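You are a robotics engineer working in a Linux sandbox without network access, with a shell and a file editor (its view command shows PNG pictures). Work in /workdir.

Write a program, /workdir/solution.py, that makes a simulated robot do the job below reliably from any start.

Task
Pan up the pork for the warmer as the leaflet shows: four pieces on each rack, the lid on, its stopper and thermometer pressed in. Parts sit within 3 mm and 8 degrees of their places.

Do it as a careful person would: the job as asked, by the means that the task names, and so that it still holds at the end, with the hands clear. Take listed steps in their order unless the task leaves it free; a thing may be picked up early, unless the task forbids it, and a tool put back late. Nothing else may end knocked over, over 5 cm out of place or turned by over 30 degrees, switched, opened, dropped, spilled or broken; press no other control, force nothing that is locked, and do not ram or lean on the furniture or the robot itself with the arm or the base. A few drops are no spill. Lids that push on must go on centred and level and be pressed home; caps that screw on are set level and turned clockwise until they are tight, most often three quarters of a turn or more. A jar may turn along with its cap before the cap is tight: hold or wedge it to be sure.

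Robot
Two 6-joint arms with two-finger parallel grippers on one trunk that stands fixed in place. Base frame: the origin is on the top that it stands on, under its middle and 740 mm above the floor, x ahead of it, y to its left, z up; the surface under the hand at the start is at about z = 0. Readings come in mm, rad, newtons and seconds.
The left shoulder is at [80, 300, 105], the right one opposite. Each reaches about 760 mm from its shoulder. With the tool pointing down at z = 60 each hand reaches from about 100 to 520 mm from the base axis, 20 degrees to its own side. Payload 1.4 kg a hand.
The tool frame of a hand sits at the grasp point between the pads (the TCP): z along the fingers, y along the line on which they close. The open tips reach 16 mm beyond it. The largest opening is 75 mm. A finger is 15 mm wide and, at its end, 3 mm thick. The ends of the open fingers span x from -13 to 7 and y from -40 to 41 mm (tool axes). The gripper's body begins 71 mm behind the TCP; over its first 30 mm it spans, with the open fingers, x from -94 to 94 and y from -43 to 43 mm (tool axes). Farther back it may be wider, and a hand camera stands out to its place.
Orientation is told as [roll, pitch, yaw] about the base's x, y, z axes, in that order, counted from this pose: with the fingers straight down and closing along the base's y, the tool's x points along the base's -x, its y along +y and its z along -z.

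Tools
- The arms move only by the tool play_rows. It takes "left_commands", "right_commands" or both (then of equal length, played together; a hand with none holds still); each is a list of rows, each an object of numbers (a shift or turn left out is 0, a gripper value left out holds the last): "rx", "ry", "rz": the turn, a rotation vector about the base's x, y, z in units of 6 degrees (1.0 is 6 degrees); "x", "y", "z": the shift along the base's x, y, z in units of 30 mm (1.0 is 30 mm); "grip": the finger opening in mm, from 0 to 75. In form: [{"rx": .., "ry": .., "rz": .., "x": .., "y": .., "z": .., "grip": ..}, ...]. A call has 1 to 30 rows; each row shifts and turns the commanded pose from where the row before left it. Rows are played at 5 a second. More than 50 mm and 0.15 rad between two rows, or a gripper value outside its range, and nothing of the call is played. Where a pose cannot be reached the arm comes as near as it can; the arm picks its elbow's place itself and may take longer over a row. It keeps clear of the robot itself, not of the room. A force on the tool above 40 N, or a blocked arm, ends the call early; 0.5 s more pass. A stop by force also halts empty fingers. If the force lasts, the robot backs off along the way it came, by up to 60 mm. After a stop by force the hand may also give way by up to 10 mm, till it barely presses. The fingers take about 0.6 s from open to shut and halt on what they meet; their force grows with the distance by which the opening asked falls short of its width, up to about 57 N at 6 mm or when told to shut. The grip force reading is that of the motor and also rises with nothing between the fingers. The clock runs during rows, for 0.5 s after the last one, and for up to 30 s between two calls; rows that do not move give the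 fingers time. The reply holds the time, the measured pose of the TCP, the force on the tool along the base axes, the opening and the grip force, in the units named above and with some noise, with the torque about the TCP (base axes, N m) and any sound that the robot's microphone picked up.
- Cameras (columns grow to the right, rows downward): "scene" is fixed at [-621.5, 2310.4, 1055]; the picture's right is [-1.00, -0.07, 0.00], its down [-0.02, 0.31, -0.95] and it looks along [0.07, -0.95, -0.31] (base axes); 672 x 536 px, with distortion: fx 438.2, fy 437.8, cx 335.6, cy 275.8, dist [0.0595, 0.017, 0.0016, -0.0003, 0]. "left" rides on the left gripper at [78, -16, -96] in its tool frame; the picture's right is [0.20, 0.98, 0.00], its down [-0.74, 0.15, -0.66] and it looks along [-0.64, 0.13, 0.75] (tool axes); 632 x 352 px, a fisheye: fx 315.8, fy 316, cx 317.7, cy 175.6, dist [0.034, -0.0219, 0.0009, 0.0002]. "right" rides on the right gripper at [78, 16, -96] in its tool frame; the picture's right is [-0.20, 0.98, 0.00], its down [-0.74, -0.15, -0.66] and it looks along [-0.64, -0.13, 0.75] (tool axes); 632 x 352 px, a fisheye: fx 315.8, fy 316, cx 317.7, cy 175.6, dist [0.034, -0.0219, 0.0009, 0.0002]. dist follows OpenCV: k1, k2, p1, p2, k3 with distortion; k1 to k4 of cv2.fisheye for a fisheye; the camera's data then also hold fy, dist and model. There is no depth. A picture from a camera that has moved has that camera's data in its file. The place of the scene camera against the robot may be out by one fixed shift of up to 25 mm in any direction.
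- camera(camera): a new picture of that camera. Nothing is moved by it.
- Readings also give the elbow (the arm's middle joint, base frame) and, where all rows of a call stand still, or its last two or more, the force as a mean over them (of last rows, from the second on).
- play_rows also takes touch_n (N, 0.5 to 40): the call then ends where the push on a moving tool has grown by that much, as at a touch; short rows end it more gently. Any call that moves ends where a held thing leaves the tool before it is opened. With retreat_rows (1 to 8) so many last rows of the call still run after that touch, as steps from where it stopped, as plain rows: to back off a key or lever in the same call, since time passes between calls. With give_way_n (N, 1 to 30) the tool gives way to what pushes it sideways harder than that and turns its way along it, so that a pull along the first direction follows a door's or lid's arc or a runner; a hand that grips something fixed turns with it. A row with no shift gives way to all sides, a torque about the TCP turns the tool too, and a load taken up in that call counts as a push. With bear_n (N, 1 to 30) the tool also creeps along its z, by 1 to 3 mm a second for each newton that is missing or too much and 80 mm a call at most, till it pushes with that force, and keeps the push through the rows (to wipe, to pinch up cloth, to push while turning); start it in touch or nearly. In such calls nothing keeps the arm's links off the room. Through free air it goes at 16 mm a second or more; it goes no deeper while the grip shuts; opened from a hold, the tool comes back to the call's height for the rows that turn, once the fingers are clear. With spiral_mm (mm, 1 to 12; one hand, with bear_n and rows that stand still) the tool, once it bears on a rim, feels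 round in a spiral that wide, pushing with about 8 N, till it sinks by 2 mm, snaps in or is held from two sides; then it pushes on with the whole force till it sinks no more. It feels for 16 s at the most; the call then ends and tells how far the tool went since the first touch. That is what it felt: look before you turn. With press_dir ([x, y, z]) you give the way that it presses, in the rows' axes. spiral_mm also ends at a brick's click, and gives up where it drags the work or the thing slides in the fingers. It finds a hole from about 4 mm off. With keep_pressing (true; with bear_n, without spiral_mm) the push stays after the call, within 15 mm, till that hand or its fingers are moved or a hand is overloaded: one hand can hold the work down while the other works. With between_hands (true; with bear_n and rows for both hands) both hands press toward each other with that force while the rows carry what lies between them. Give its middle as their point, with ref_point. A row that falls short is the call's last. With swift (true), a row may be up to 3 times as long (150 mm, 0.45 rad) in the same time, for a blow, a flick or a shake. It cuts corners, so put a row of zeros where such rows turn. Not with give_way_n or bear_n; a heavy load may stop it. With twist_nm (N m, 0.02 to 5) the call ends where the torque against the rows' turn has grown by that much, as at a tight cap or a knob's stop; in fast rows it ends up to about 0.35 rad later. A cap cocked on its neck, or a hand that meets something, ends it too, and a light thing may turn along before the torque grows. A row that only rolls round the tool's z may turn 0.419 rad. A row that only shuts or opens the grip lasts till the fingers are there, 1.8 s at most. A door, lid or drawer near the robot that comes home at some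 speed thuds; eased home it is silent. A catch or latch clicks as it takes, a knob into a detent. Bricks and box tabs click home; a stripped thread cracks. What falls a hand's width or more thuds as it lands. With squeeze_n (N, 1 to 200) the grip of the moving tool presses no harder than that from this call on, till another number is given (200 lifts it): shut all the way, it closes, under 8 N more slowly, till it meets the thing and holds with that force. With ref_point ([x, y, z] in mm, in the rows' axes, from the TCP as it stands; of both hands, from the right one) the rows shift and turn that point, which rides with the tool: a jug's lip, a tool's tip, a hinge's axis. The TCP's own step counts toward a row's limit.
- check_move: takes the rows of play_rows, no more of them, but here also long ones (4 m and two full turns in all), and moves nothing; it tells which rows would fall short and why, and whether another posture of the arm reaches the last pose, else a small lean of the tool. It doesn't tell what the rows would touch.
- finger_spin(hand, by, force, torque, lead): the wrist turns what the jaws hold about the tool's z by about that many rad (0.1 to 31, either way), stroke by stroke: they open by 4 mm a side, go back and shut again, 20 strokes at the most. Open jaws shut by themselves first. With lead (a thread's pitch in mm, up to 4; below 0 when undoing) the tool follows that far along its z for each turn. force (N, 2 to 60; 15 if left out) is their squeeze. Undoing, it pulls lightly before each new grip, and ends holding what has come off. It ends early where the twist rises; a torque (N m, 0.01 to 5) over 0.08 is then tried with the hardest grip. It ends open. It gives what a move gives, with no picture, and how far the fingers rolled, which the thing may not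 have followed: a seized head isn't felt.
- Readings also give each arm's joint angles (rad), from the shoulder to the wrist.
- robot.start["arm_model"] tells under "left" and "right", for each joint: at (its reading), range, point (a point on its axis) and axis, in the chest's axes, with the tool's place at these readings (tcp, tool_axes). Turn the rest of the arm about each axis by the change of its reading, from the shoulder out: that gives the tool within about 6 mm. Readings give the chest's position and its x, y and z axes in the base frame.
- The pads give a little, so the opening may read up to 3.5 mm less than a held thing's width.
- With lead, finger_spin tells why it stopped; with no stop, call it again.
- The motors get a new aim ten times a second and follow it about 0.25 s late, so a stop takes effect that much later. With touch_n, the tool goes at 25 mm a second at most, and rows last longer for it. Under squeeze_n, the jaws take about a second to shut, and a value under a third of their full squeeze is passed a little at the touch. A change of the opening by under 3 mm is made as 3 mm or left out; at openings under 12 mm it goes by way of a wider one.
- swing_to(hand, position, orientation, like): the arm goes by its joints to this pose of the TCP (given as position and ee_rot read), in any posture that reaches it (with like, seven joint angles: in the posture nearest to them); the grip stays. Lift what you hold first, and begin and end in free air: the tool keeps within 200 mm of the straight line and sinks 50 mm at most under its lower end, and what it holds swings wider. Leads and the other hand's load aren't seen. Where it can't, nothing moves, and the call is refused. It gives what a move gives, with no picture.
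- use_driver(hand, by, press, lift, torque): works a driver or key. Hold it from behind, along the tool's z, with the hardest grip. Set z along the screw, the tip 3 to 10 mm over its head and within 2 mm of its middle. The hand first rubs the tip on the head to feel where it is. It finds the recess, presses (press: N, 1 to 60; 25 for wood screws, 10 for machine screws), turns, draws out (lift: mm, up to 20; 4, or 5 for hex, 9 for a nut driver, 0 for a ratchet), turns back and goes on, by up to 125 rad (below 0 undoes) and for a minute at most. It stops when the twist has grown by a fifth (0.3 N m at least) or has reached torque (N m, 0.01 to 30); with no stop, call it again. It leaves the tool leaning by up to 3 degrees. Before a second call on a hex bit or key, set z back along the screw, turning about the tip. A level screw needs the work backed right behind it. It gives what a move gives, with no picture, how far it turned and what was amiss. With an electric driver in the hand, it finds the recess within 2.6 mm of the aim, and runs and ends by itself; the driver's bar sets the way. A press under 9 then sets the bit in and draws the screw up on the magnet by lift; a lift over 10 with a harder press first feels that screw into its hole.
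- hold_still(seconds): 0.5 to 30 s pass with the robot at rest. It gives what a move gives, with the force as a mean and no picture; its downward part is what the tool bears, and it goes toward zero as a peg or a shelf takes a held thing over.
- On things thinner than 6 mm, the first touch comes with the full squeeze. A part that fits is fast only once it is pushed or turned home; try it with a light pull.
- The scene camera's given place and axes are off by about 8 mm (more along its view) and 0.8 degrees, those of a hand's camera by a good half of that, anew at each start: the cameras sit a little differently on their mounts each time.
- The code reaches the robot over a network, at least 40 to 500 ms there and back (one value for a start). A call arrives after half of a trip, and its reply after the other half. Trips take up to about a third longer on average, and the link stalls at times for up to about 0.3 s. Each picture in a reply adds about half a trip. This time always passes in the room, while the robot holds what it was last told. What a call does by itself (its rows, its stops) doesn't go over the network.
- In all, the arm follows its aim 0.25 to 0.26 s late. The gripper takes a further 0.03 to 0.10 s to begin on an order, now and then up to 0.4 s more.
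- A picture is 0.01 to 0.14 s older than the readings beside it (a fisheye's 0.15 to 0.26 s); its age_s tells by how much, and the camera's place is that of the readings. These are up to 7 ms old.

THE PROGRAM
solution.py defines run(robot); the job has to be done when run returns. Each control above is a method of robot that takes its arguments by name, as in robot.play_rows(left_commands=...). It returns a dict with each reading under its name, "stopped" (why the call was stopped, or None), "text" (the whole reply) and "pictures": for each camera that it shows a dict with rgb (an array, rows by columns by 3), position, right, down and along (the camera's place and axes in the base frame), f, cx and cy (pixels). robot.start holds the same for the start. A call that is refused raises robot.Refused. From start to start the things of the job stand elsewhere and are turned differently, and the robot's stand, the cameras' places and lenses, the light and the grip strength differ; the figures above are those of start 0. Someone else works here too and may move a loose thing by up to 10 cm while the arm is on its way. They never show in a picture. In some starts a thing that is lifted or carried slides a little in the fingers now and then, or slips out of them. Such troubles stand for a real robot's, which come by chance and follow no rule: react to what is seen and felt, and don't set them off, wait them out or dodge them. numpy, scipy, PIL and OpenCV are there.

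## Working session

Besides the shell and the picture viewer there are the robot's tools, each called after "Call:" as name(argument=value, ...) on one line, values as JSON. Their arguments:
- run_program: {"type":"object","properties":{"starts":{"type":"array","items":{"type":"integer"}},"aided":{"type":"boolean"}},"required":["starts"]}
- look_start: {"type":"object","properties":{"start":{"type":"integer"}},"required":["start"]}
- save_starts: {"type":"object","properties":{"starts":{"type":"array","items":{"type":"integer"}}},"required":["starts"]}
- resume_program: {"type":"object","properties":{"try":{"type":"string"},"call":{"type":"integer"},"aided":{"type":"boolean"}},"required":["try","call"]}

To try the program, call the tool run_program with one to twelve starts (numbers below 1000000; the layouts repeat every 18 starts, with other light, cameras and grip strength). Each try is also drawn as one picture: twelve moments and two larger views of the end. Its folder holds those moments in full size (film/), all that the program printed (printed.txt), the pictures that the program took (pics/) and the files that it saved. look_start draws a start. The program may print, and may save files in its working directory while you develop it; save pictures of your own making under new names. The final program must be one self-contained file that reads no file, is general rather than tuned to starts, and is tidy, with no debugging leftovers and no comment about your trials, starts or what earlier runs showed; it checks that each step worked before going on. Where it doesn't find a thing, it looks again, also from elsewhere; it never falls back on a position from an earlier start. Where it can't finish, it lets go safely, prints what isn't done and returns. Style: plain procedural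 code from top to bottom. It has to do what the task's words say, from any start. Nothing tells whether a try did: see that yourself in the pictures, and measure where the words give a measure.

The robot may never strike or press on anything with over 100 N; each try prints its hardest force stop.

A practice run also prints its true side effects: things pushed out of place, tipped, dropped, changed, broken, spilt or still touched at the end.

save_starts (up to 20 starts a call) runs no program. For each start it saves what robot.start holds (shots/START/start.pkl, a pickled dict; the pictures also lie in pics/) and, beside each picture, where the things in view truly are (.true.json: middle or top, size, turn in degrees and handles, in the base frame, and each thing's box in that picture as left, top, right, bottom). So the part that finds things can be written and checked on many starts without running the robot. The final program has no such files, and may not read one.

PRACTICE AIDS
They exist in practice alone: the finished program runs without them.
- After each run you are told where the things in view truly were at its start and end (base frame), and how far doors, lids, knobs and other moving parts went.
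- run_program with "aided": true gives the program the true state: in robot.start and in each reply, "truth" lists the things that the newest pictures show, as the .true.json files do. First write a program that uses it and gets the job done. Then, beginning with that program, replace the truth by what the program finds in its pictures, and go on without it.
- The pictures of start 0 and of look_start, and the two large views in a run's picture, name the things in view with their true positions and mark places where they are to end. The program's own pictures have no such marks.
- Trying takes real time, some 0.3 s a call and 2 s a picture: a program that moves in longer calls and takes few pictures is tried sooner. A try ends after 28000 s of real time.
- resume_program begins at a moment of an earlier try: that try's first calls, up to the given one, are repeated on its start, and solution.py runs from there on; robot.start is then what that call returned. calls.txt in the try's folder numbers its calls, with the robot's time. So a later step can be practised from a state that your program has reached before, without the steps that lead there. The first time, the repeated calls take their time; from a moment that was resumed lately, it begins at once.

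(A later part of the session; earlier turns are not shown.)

View /workdir/v/a.jpg

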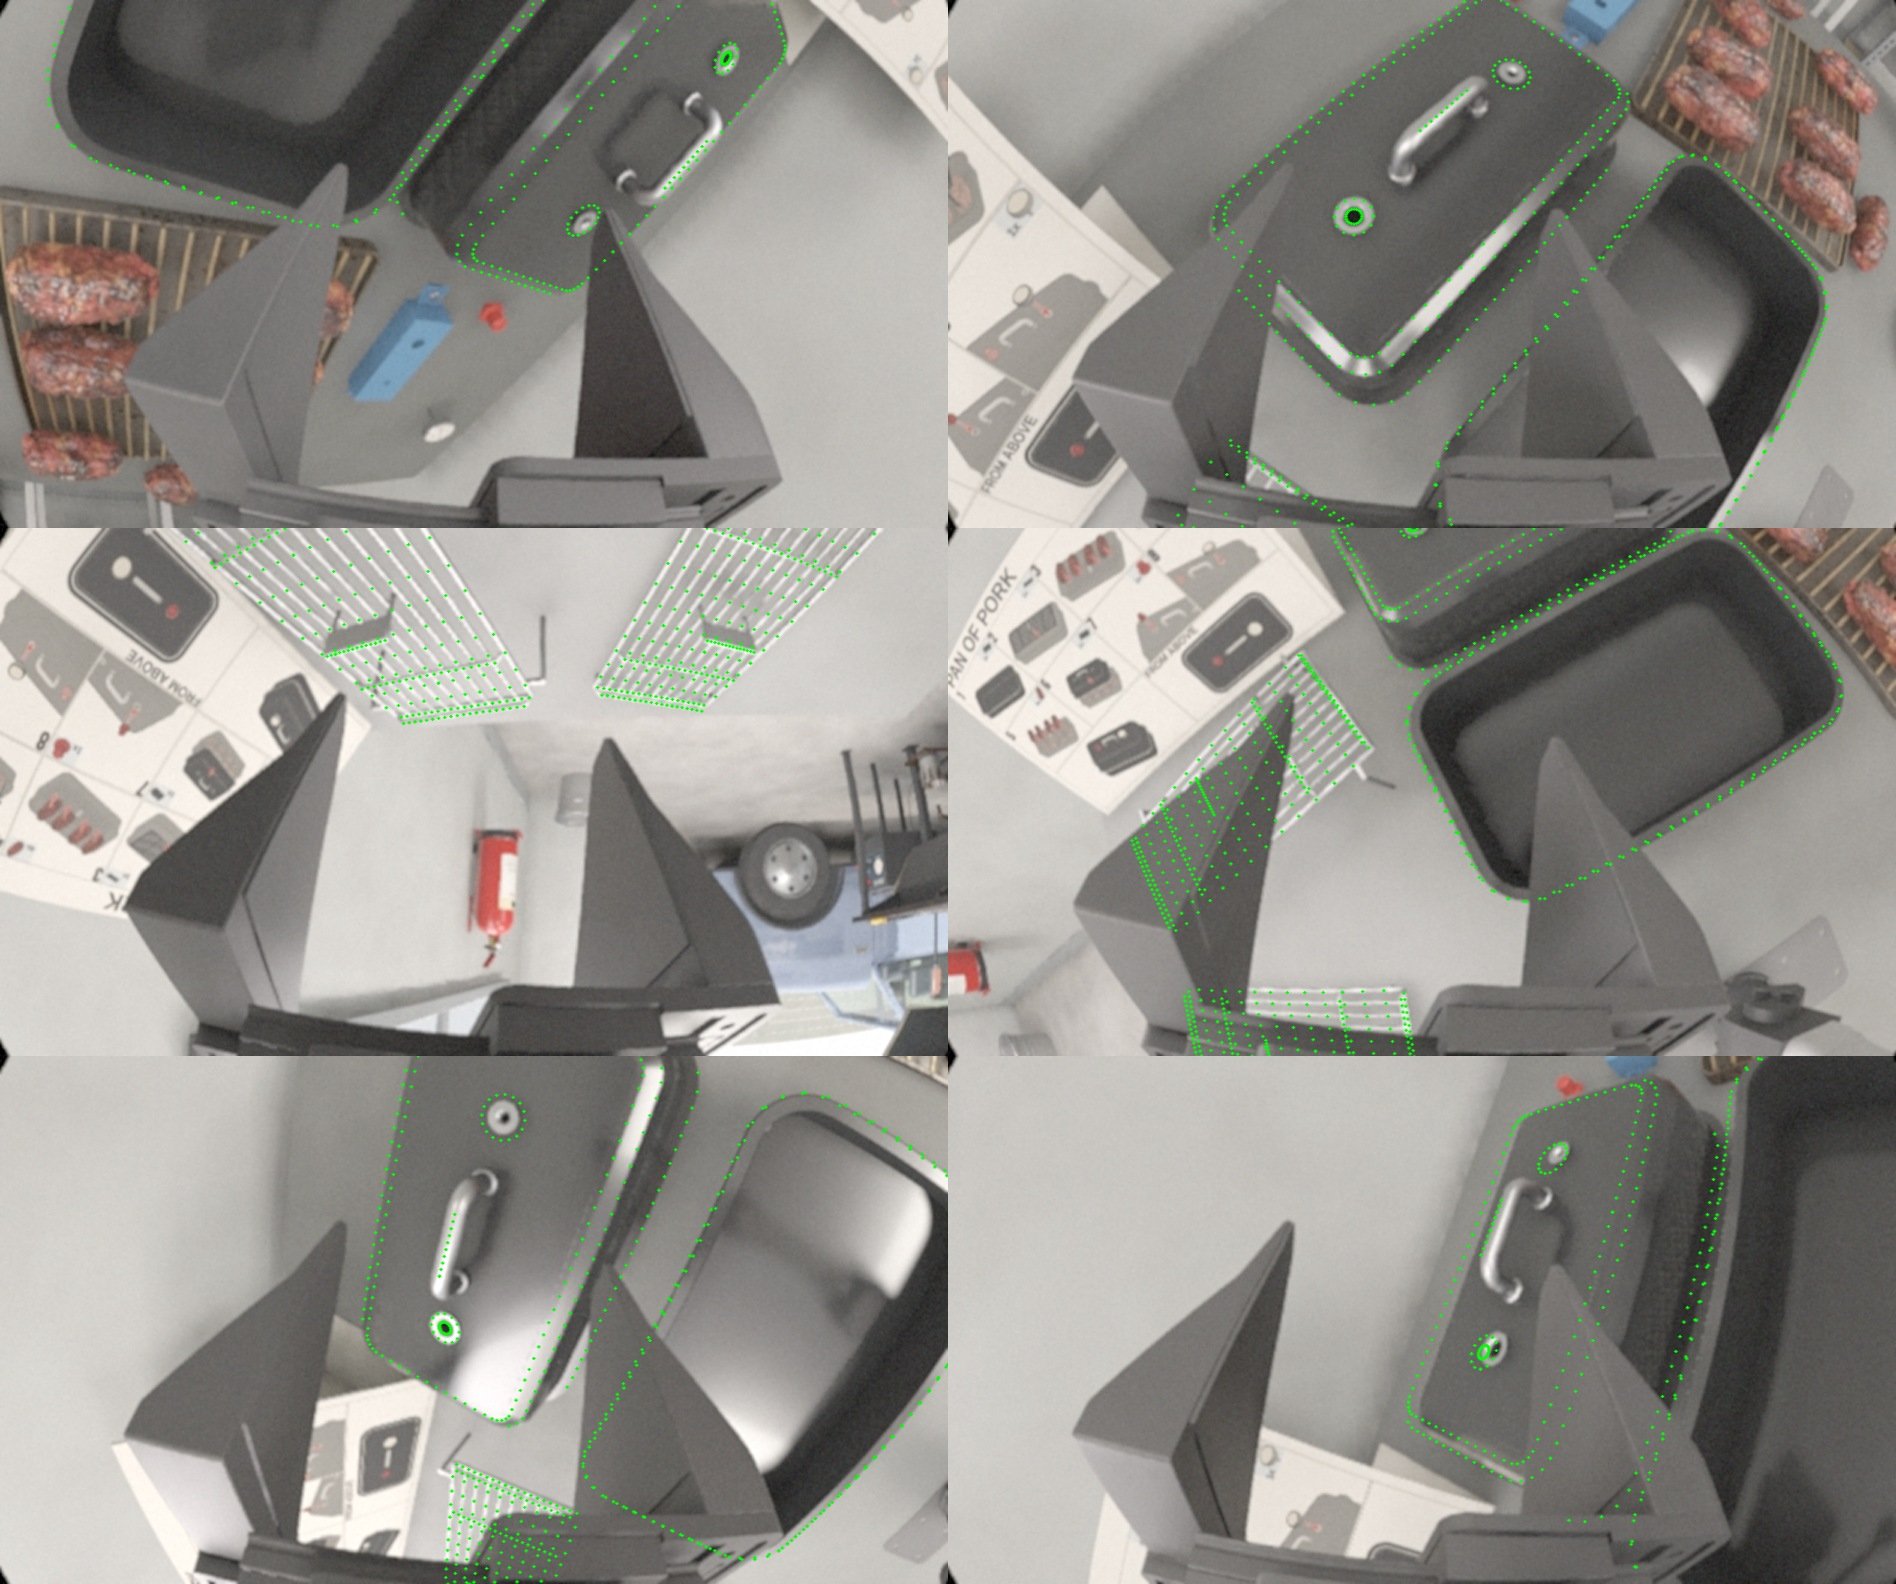

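```bash
cd /workdir; ls; ls dev runs v | head -150; wc -l dev/*.py
```

```text
dev
pics
runs
shots
solution.py
start0
v
dev:
ba.pkl
ba.py
cal_start11.pkl
cal_start4.pkl
cam.py
data.py
e1.py
e2.py
e3.py
geo.py
kin.py
layouts.py
lcal.pkl
lcal.py
lcal2.pkl
lcal2.py
leaf.py
lfit.py
lfit2.py
m.py
mont.py
mount.py
t.py
ws.py
xlib.py

runs:
002_start4
003_start4
004_start11
004_start4
005_start4

v:
T.png
a.jpg
b.jpg
lay0.png
lay1.png
left.jpg
mask.png
right.jpg
sc0.jpg
sc1.jpg
   35 dev/ba.py
    9 dev/cam.py
   37 dev/data.py
   30 dev/e1.py
   25 dev/e2.py
   31 dev/e3.py
   65 dev/geo.py
   17 dev/kin.py
   22 dev/layouts.py
   60 dev/lcal.py
   55 dev/lcal2.py
   11 dev/leaf.py
   50 dev/lfit.py
   34 dev/lfit2.py
   12 dev/m.py
   17 dev/mont.py
   12 dev/mount.py
   15 dev/t.py
   17 dev/ws.py
  112 dev/xlib.py
  666 total
```

```bash
cd /workdir; cat dev/xlib.py; cat dev/cam.py; cat dev/data.py
```

```text
import numpy as np, cv2, pickle, os, time
from scipy.spatial.transform import Rotation as Rot
R0=np.diag([-1.,1.,-1.])
def ee2R(e): return Rot.from_euler('xyz',e).as_matrix()@R0
def R2ee(R): return Rot.from_matrix(R@R0.T).as_euler('xyz')
def rv(v): return Rot.from_rotvec(v).as_matrix()
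def toolR(yaw=0,tilt=0,az=None,roll=0):
    # yaw about vertical (deg), then lean the fingers outward by tilt toward azimuth az
    if az is None: az=yaw
    a=np.radians(az)
    return rv(np.array([np.sin(a),-np.cos(a),0])*np.radians(tilt))@rv([0,0,np.radians(yaw)])@R0
LOG=[]
def keep(tag,r):
    d={k:v for k,v in r.items()}
    LOG.append((tag,d))
    return r
def dump(name='log.pkl'):
    pickle.dump(LOG,open(name,'wb'))
SIDE={'left':1.,'right':-1.}
QLO=np.array([-2.583,-1.536,0.035,-1.536,0.035,-2.059]);QHI=np.array([3.019,2.059,3.054,1.536,3.107,2.059])
L2=264.;L3=np.hypot(60,245);A3=np.arctan2(60,245)
def fk(h,q):
    s=SIDE[h]
    q=[q[i] for i in (0,1,3,4,5,6)] if len(q)==7 else q
    R=rv([0,0,-s*q[0]]);p=np.array([60,300*s,105.])+R@[20,0,0]
    R=R@rv([0,q[1],0]);p=p+R@[0,0,264]
    R=R@rv([0,q[2],0]);p=p+R@[-60,0,245]
    R=R@rv([0,q[3],0]);p=p+R@[0,0,74]
    R=R@rv([-s*(q[4]-np.pi/2),0,0])
    R=R@rv([0,0,-s*q[5]])
    return p+R@[44,0,166.3],R
def ik(h,p,R):
    s=SIDE[h]
    W=np.array(p,float)-R@[44,0,166.3]-[60,300*s,105]
    az=np.arctan2(W[1],W[0]);Rl=rv([0,0,-az])@R
    z=Rl[:,2];th=np.arctan2(z[0],z[2])%(2*np.pi)
    ph=np.arcsin(np.clip(-z[1],-1,1))
    Rr=(rv([0,th,0])@rv([ph,0,0])).T@Rl
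    ro=np.arctan2(Rr[1,0],Rr[0,0])
    u=np.hypot(W[0],W[1])-20-74*np.sin(th);v=W[2]-74*np.cos(th)
    c=(u*u+v*v-L2*L2-L3*L3)/(2*L2*L3)
    if abs(c)>1: return None
    e=np.arccos(c);q2=np.arctan2(u,v)-np.arctan2(L3*np.sin(e),L2+L3*np.cos(e));q3=e+A3
    return np.array([-s*az,q2,q3,th-q2-q3,np.pi/2-s*ph,-s*ro])
def margin(h,p,R):
    q=ik(h,p,R)
    if q is None: return -1
    return min((q-QLO).min(),(QHI-q).min(),q[2]-A3-0.15)
def camtool(h):
    s=SIDE[h]
    a=np.array([-0.6433,0.1306*s,0.7543]);r=np.array([0.2*s,0.98,0]);a/=np.linalg.norm(a);r-=a*(a@r);r/=np.linalg.norm(r)
    return np.array([78,-16*s,-96.]),np.stack([r,np.cross(a,r),a],1)
def viewpose(h,c,t,off=(0,-0.3),zmin=130):
    # camera at c, t seen in the direction off (rad) of the picture
    c=np.array(c,float);d=np.array(t,float)-c;d/=np.linalg.norm(d)
    pc,Rc=camtool(h);v=Rc@np.array([np.tan(off[0]),np.tan(off[1]),1]);v/=np.linalg.norm(v)
    Ra=Rot.align_vectors([d],[v])[0].as_matrix();best=None
    for a in np.radians(np.arange(0,360,5)):
        R=rv(d*a)@Ra;p=c-R@pc
        if p[2]<zmin: continue
        m=margin(h,p,R)
        if m>0.03:
            q=ik(h,p,R);sc=min(m,0.2)-0.05*abs(q[5])-0.05*abs(q[4]-1.57)
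            if best is None or sc>best[0]: best=(sc,p,R)
    return best and best[1:]
def swing(robot,h,p,R):
    try:
        r=robot.swing_to(hand=h,position=list(map(float,p)),orientation=list(map(float,R2ee(R))))
    except robot.Refused as e:
        print('refused',p,e);return
    r['cmd']=(h,np.array(p),R)
    return keep('swing',r)
def view(robot,h,c,t,**k):
    v=viewpose(h,c,t,**k)
    if v is None: print('no view',c,t);return
    t0=time.time()
    r=swing(robot,h,*v)
    if r is None: return
    t1=time.time()
    c=keep('cam',robot.camera(camera=h))
    print(np.round(v[0]),np.round(R2ee(v[1]),3),r[h+'_position'],r[h+'_ee_rot'],r[h+'_joint angles'],r['stopped'],r['clock'],'%.1f %.1f'%(t1-t0,time.time()-t1))
    return c
def randview(h,rng,target,dlo,dhi,zmin=170,n=20000,ok=None):
    pc,Rc=camtool(h)
    for _ in range(n):
        q=rng.uniform(QLO+0.05,QHI-0.05);q[0]=rng.uniform(-1.5,1.2)*1;q[1]=rng.uniform(-0.7,1.2);q[2]=rng.uniform(0.45,2.3)
        p,R=fk(h,q);c=p+R@pc
        if min(p[2],c[2]-20,(p+R@[-44,0,-166])[2]-40)<zmin or p[2]>400 or p[0]<120 or c[0]<120 or p[0]>600: continue
        if R[2,2]>0.1: continue
        d=(R@Rc).T@(np.array(target)-c);D=np.linalg.norm(d)
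        if not dlo<D<dhi or d[2]<0: continue
        if abs(np.arctan2(d[0],d[2]))>0.45 or not -0.4<np.arctan2(d[1],d[2])<-0.1: continue
        if ok and not ok(p,R,c): continue
        return p,R
def shot(robot,h,p,R):
    r=swing(robot,h,p,R)
    if r is None: return
    keep('hold',robot.hold_still(seconds=0.5))
    return keep('cam',robot.camera(camera=h))
def tour(h,V,q):
    V=list(V);out=[]
    while V:
        i=int(np.argmin([np.abs(ik(h,*v)-q).sum() for v in V]));v=V.pop(i);q=ik(h,*v);out.append(v)
    return out

def row(dp=(0,0,0),dr=(0,0,0),grip=None):
    d=dict(x=dp[0]/30,y=dp[1]/30,z=dp[2]/30,rx=np.degrees(dr[0])/6,ry=np.degrees(dr[1])/6,rz=np.degrees(dr[2])/6)
    if grip is not None: d['grip']=grip
    return {k:float(v) for k,v in d.items()}
def play(robot,h,rows,**k):
    r=robot.play_rows(**{h+'_commands':rows},**k);r['rows']=(h,rows)
    return keep('rows',r)
import numpy as np,cv2,json,pickle
def proj(p,X,R=None,t=None):
    if R is None: R=np.stack([p['right'],p['down'],p['along']],1);t=np.array(p['position'])
    c=(np.asarray(X,float)-t)@R
    r=np.hypot(c[...,0],c[...,1]);th=np.arctan2(r,c[...,2]);k=p['dist'];t2=th*th
    d=th*(1+t2*(k[0]+t2*(k[1]+t2*(k[2]+t2*k[3]))))/np.maximum(r,1e-9)
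    return np.stack([p['cx']+p['f']*d*c[...,0],p['cy']+p['fy']*d*c[...,1]],-1)
def load(f):
    p=json.load(open(f+'.json'));p['bgr']=cv2.imread(f+'.png');return p
import sys;sys.path.insert(0,'dev')
from cam import *
from xlib import *
np.set_printoptions(precision=2,suppress=True,linewidth=200)
def getviews(run):
    L=pickle.load(open(run+'/log.pkl','rb'));out=[];truth={}
    for tag,d in L:
        if 'left_position' in d: prev=d
        for h,p in d['pictures'].items():
            if h=='scene': continue
            out.append(dict(h=h,p=p,q=np.delete(prev[h+'_joint angles'],2),w=prev[h+'_grip_width'],truth=d.get('truth',[])))
    return out
if __name__=='__main__':
    V=getviews('runs/005_start4')
    ims=[]
    for i,v in enumerate(V[:52]):
        im=cv2.resize(v['p']['rgb'][...,::-1],None,fx=.42,fy=.42,interpolation=cv2.INTER_AREA);cv2.putText(im,str(i),(5,18),0,0.6,(0,255,255),1);ims.append(im)
    ims=ims[2:]+[ims[0]*0]*6
    cv2.imwrite('v/a.jpg',np.vstack([np.hstack(ims[i:i+7]) for i in range(0,56,7)]))
exec(open('dev/lfit.py').read().split("sc=420")[1].split("\n",1)[1].split("pc,Rc=camtool")[0])
def mount(h):
    s=SIDE[h];Rc=np.array([[0.2028*s,0.9792,0],[-0.7386,0.1529*s,-0.6566],[-0.643,0.1332*s,0.7542]]).T
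    return np.array([78,-16.2*s,-96.3]),Rot.from_matrix(Rc).as_matrix()
def campose(v,P):
    pc,Rc=mount(v['h']);p,R=fk(v['h'],v['q']+np.radians(P['off']+P['grav']*torques(v['h'],v['q'])))
    return R@rv(np.radians(P['cam'][:3]))@Rc,p+R@(pc+P['cam'][3:])
def thing(v,name):
    t=[t for t in v['truth'] if t['name']==name][0];return np.array([*t['centre'][:2],0]),rv([0,0,np.radians(t['yaw'])])
def ortho(p,R,t,c,Ro,z,ex,ey,s=2,grid=20):
    u,w=np.meshgrid(np.arange(-ex,ex,1/s),-np.arange(-ey,ey,1/s));X=np.stack([u,w,u*0+z],-1)@Ro.T+c
    im=cv2.remap(p['rgb'],proj(p,X,R,t).astype(np.float32),None,cv2.INTER_CUBIC)[...,::-1].copy()
    if grid:
        for x in range(-(ex//grid)*grid,ex,grid):
            cv2.line(im,(int((x+ex)*s),0),(int((x+ex)*s),8 if x else 25),(0,255,255),1)
        for y in range(-(ey//grid)*grid,ey,grid):
            cv2.line(im,(0,int((ey-y)*s)),(8 if y else 25,int((ey-y)*s)),(0,255,255),1)
    return im
```

```bash
cd /workdir; cat dev/geo.py; cat dev/ba.py; cat dev/e3.py; cat dev/m.py; cat dev/layouts.py
```

```text
from data import *
from scipy.optimize import least_squares
K=dict(f=315.8,fy=316.,cx=317.7,cy=175.6,dist=[0.034,-0.0219,0.0009,0.0002])
def pj(X): return proj(K,X,np.eye(3),np.zeros(3))
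def seg(a,b,n,r=0,pol=0,face=(0,0,0)):
    a,b=np.array(a,float),np.array(b,float);u=(np.arange(n)+.5)/n;t=(b-a)/np.linalg.norm(b-a)
    return np.c_[a+u[:,None]*(b-a),np.tile(np.r_[t,r,pol,face],(n,1))]
def arc(c,rad,a0,a1,n,r=0,pol=0,face=None):
    a=a0+(a1-a0)*(np.arange(n)+.5)/n;o=np.c_[np.cos(a),np.sin(a),a*0]
    F=o*0 if face is None else o*face[0]+[0,0,face[1]]
    return np.c_[c+rad*o,-o[:,1],o[:,0],a*0,a*0+r,a*0+pol,F]
def rrect(a,b,c,z,pol=0,face=None):
    out=[]
    for k,(sx,sy) in enumerate([(1,1),(-1,1),(-1,-1),(1,-1)]):
        out.append(arc(np.array([sx*(a-c),sy*(b-c),z]),c,k*np.pi/2,(k+1)*np.pi/2,5,0,pol,face))
    F=lambda x,y:(0,0,0) if face is None else (x*face[0],y*face[0],face[1])
    out+=[seg((a-c,b,z),(c-a,b,z),24,0,pol,F(0,1)),seg((c-a,-b,z),(a-c,-b,z),24,0,pol,F(0,-1)),seg((a,c-b,z),(a,b-c,z),12,0,pol,F(1,0)),seg((-a,b-c,z),(-a,c-b,z),12,0,pol,F(-1,0))]
    return np.vstack(out)
def match(g,mask,M,R,t,reach):
    # M rows: point, tangent, radius, polarity, facing; R,t: object -> camera
    X=M[:,:3]@R.T+t;T=M[:,3:6]@R.T;d=np.linalg.norm(X,axis=1)
    u=pj(X);tt=pj(X+T*.5)-u;ln=np.linalg.norm(tt,axis=1);tt/=ln[:,None]+1e-9;n=np.c_[tt[:,1],-tt[:,0]]
    side=np.cross(X/d[:,None],T);side/=np.linalg.norm(side,axis=1)[:,None]+1e-9
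    w=np.maximum(np.abs(((pj(X+side*M[:,6:7])-u)*n).sum(1)),0.9)
    ui=np.round(u).astype(int);ok=(X[:,2]>20)&(u[:,0]>8)&(u[:,0]<624)&(u[:,1]>6)&(u[:,1]<346)&(((M[:,8:11]@R.T)*X).sum(1)<=0)&(ln*d>40)
    ok[ok]=mask[ui[ok,1],ui[ok,0]]>0
    s=np.arange(-reach-.5,reach+.51,.5)
    def samp(o):
        P=(u[:,None]+(s[None]+np.reshape(o,(-1,1)))[...,None]*n[:,None]).astype(np.float32)
        return sum(cv2.remap(g,P+(k*tt[:,None]).astype(np.float32),None,cv2.INTER_LINEAR,borderMode=cv2.BORDER_REPLICATE) for k in(-1.5,0,1.5))/3
    bar=M[:,6]>0;w=np.where(bar,w,0)
    e1=samp(-w+.8)-samp(-w-.8);e2=samp(w+.8)-samp(w-.8)
    pol=M[:,7:8]
    r=np.where(bar[:,None],(e1-e2)*np.where(pol==0,1,pol)/2-np.abs(e1+e2)*.25,np.where(pol==0,np.abs(e1),e1*pol))
    pk=(r[:,1:-1]>=r[:,:-2])&(r[:,1:-1]>r[:,2:])
    sc=np.where(pk,np.tanh(r[:,1:-1]/.15)*(1-.5*(s[1:-1]/(reach+.5))**2),-1);k=sc.argmax(1)+1;i=np.arange(len(M))
    a,b,c=r[i,k-1],r[i,k],r[i,k+1];off=s[k]+.25*(a-c)/np.minimum(a-2*b+c,-1e-6)
    good=ok&(sc.max(1)>.2)
    return ok,good,u+n*off[:,None],n,b
def logimg(rgb): return cv2.GaussianBlur(np.log(rgb.astype(np.float32).mean(2)+12),(0,0),.7)
def fingermask(h):
    m=np.ones((352,632),np.uint8)
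    P=np.array([(220,105),(238,105),(205,315),(315,330),(325,300),(380,298),(395,135),(412,135),(470,220),(525,290),(525,352),(120,352),(120,300),(75,255),(95,215)])
    if h=='right': P=np.c_[633-P[:,0],P[:,1]+10]
    cv2.fillPoly(m,[P],0);return cv2.erode(m,np.ones((11,11)))
def rack(G,k):
    z=G[k+'z'];a=G[k+'a'];b=G[k+'b'];out=[]
    for y in np.linspace(-b,b,11): out.append(seg((-a+8,y,z),(a-8,y,z),12,1.5 if abs(y)>b-1 else 1.1))
    for s in(1,-1):
        out+=[seg((s*G[k+'d'],-b+4,G[k+'dz']),(s*G[k+'d'],b-4,G[k+'dz']),20,1.5),seg((s*G[k+'e'],-b+4,G[k+'ez']),(s*G[k+'e'],b-4,G[k+'ez']),20,1.5),seg((s*a,-b,z),(s*a,b,z),20,1.5)]
    out.append(seg((0,-22,G[k+'t']),(0,22,G[k+'t']),14,2))
    return np.vstack(out)
def models(G):
    lid=[arc(np.array([-G['g1'],0,G['gz']]),G['g1r'],0,2*np.pi,20,0,-1),arc(np.array([G['g2'],0,G['gz']]),G['g2r'],0,2*np.pi,16,0,-1),arc(np.array([-G['g1'],0,G['gz']]),G['h1r'],0,2*np.pi,12,0,1),
         seg((-22,0,G['hz']),(22,0,G['hz']),10,G['hr']),
         rrect(G['ta'],G['tb'],G['tc'],G['tz'],0),rrect(G['sa'],G['sb'],G['sc'],G['sz'],0,(1,0.8)),rrect(G['fa'],G['fb'],G['fc'],G['fz'],0,(1,0.1))]
    return {'small roaster pan':np.vstack([rrect(G['ia'],G['ib'],G['ic'],G['iz'],1),rrect(G['oa'],G['ob'],G['oc'],G['oz'],0)]),'low pan rack':rack(G,'l'),'tall pan rack':rack(G,'T'),'domed pan lid':np.vstack(lid)}
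G=dict(ia=150,ib=84,ic=31,iz=60,oa=158,ob=92,oc=39,oz=60,lz=6.5,la=134.5,lb=60,ld=75,ldz=14,le=134.5,lez=14,lt=40,Tz=58.5,Ta=134.5,Tb=60,Td=75,Tdz=66,Te=134.5,Tez=66,Tt=92,
  g1=72,g2=72,gz=82,g1r=11.5,g2r=9.5,h1r=5,hz=108,hr=5,ta=130,tb=62,tc=15,tz=80,sa=140,sb=72,sc=25,sz=72,fa=157,fb=91,fc=38,fz=8)
def draw(v,R,t,Ms,sc=2):
    im=cv2.resize((255*(v['p']['rgb'][...,::-1]/255)**.6).astype(np.uint8),None,fx=sc,fy=sc,interpolation=cv2.INTER_CUBIC)
    for M,Ro,c in Ms:
        X=(M[:,:3]@Ro.T+c-t)@R;ok=(((M[:,8:11]@Ro.T@R)*X).sum(1)<=0)&(X[:,2]>0)
        for u in pj(X[ok]): cv2.circle(im,tuple(np.round(((u+.5)*sc-.5)*8).astype(int)),8,(0,255,0),-1,cv2.LINE_AA,3)
    return im
from geo import *
import os
V=getviews('runs/005_start4');V=[v for v in V if v['w']>74]
for v in V: v['g']=logimg(v['p']['rgb']);v['mask']=fingermask(v['h'])
V=[v for v in V if v['h']=='left']
P=pickle.load(open('dev/cal_start4.pkl','rb'))
names=list(models(G));O0={n:thing(V[0],n) for n in names};keys=list(G)
x=np.r_[P['off'],P['cam'],P['grav'],[0,0,0,-4,-3,7],np.zeros(12),np.zeros(len(keys))]
sig=np.r_[[3]*6,[.4]*3,[4]*3,[.01,.1,.1,.5,1,2],[1]*3,[8]*3,[.3,.3,.3]*4,[3]*len(keys)]
sig[36+keys.index('oz')]=sig[36+keys.index('oa')]=sig[36+keys.index('ob')]=.2
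def unpack(x):
    C=dict(off=x[:6],cam=x[6:12],grav=x[12:18]);B=rv(np.radians(x[18:21]))
    cams=[(B@R,B@(t-[60,300,0])+[60,300,0]+x[21:24]) for R,t in(campose(v,C) for v in V)]
    O={n:(O0[n][0]+[*x[24+3*i:26+3*i],0],O0[n][1]@rv([0,0,np.radians(x[26+3*i])])) for i,n in enumerate(names)}
    return cams,O,{k:G[k]+d for k,d in zip(keys,x[36:])}
for reach in(5,4,4,3,3,2,2,2):
    cams,O,Gx=unpack(x);Ms=models(Gx);obs=[]
    for i,v in enumerate(V):
        R,t=cams[i]
        for n in names:
            c,Ro=O[n]
            if np.linalg.norm(c-t)>400: continue
            ok,good,m,nn,st=match(v['g'],v['mask'],Ms[n],R.T@Ro,R.T@(c-t),reach)
            if good.sum()>20: obs.append((i,n,good,m[good],nn[good]))
    def res(x):
        cams,O,Gx=unpack(x);Ms=models(Gx)
        return np.concatenate([((pj((Ms[n][k,:3]@O[n][1].T+O[n][0]-cams[i][1])@cams[i][0])-m)*nn).sum(1) for i,n,k,m,nn in obs])
    f0=res(x);J=np.stack([(res(x+e*1e-3)-f0)/1e-3 for e in np.eye(len(x))],1);dx=x*0
    for _ in range(10):
        w=.3/(1+((f0+J@dx)/(reach/4))**2);H=J.T@(J*w[:,None])+np.diag(1/sig**2);dx=-np.linalg.solve(H,J.T@(w*f0)+x/sig**2)
    x+=dx;print(reach,len(f0),np.median(np.abs(f0)),np.median(np.abs(res(x))))
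print(x[:6],x[6:12],x[12:18],x[18:24],x[24:36]);cams,O,Gx=unpack(x);print({k:round(float(v),1) for k,v in Gx.items()})
Ms=models(Gx);pickle.dump((x,Gx,cams,O),open('dev/ba.pkl','wb'))
sel=[20,28,11,34,26,41];ims=[draw(V[i-1],*cams[i-1],[(Ms[n],O[n][1],O[n][0]) for n in names],1.5) for i in sel]
cv2.imwrite('v/a.jpg',np.vstack([np.hstack(ims[i:i+2]) for i in(0,2,4)]),[1,93])
def run(robot):
    keep('start',robot.start)
    T={t['name']:np.array(t['centre']) for t in robot.start['truth']}
    swing(robot,'left',(400,300,230),toolR(0,20))
    swing(robot,'right',(300,-400,230),toolR(-20,20))
    rng=np.random.default_rng(1)
    for h,items in(('left',[('small roaster pan',14,220,380,170),('domed pan lid',12,170,330,170),('low pan rack',8,170,300,130),('tall pan rack',10,170,300,160),('pork piece',0,0,0,0),('leaflet',6,250,400,170)]),
                   ('right',[('small roaster pan',8,250,450,190),('cooling grate',14,170,330,110),('vent stopper',5,140,230,100),('pan thermometer',5,140,230,90)])):
        V=[]
        for name,n,lo,hi,zm in items:
            for _ in range(n):
                t=T[name]+([*rng.uniform(-100,100,2),20] if name=='cooling grate' else 0)
                v=randview(h,rng,t,lo,hi,zmin=zm,n=60000,ok=lambda p,R,c:(p[1]>50 if h=='left' else p[1]<150))
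                if v: V.append(v)
        V=tour(h,V,ik(h,(400,300*SIDE[h],230),toolR(0,20)))
        for v in V:
            shot(robot,h,*v)
        shot(robot,h,(520,300*SIDE[h],280),toolR(0,50))
        for g in(60,44,25,12,5,0):
            play(robot,h,[row(grip=g)]*4);keep('cam',robot.camera(camera=h))
        play(robot,h,[row(grip=75)]*4)
        swing(robot,h,(300,280*SIDE[h],180),toolR(0,20));keep('hold',robot.hold_still(seconds=1))
        if h=='left':
            for ax in range(3):
                for sg in(1,-1):
                    for _ in range(6):
                        d=np.zeros(3);d[ax]=sg*1.5
                        r=play(robot,h,[row(d),row()]);print(d,r[h+'_position'],r[h+'_ee_rot'],r[h+'_wrist_force'])
            for _ in range(3): r=keep('hold',robot.hold_still(seconds=2));print(r[h+'_position'],r[h+'_ee_rot'])
        swing(robot,h,(250,500*SIDE[h],250),toolR(40*SIDE[h],30))
    dump()
import cv2,sys,numpy as np
# usage: m.py out cols scale files...
out,cols,sc=sys.argv[1],int(sys.argv[2]),float(sys.argv[3])
ims=[]
for f in sys.argv[4:]:
    im=cv2.imread(f)
    im=cv2.resize(im,None,fx=sc,fy=sc,interpolation=cv2.INTER_CUBIC if sc>1 else cv2.INTER_AREA)
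    cv2.putText(im,f.split('/')[-1][:-4],(5,18),0,0.6,(0,255,255),1);ims.append(im)
H=max(i.shape[0] for i in ims);W=max(i.shape[1] for i in ims)
ims=[cv2.copyMakeBorder(i,0,H-i.shape[0],0,W-i.shape[1],0) for i in ims]
while len(ims)%cols: ims.append(np.zeros_like(ims[0]))
cv2.imwrite(out,np.vstack([np.hstack(ims[i:i+cols]) for i in range(0,len(ims),cols)]),[cv2.IMWRITE_JPEG_QUALITY,92])
import json,glob,numpy as np,cv2,pickle
ims=[]
for s in range(18):
    T={}
    th=json.load(open(f'shots/{s}/pics/000_scene.true.json'))['things']
    d=pickle.load(open(f'shots/{s}/start.pkl','rb'))
    im=np.full((420,700,3),255,np.uint8)
    def P(x,y): return (int(350-y*0.4),int(350-x*0.4))
    for t in th:
        c=t['centre'];a=np.radians(t['yaw']);u=np.array([np.cos(a),np.sin(a)]);v=np.array([-u[1],u[0]])
        pts=[np.array(c[:2])+i*u*t['size'][0]/2+j*v*t['size'][1]/2 for i,j in[(1,1),(1,-1),(-1,-1),(-1,1)]]
        col={'pork piece':(0,0,200),'small roaster pan':(0,0,0),'low pan rack':(0,160,0),'tall pan rack':(200,160,0),'domed pan lid':(200,0,200),'vent stopper':(0,0,255),'pan thermometer':(255,0,0),'cooling grate':(0,160,200),'leaflet':(128,128,128)}.get(t['name'],(0,255,255))
        cv2.polylines(im,[np.array([P(*p) for p in pts])],True,col,2)
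        cv2.line(im,P(*c[:2]),P(*(np.array(c[:2])+u*t['size'][0]/2)),col,1)
        if t['name']!='pork piece' or t['tilt']: print(s,t['name'],t['centre'],t['size'],t['yaw'],t['tilt'],t['foot_top_z'])
    for y in(300,-300): cv2.circle(im,P(60,y),20,(0,0,0),-1); cv2.circle(im,P(60,y),int(500*.4),(200,200,200),1)
    cv2.putText(im,str(s),(10,30),0,1,(0,0,0),2)
    print(s,d['left_position'],d['right_position'],d['pictures']['scene']['position'],d['pictures']['scene']['along'],d['chest position'])
    cv2.rectangle(im,(0,0),(699,419),(0,0,0),1)
    ims.append(im)
for k in range(2):
    cv2.imwrite(f'v/lay{k}.png',np.vstack([np.hstack(ims[9*k+3*r:9*k+3*r+3]) for r in range(3)]))
```

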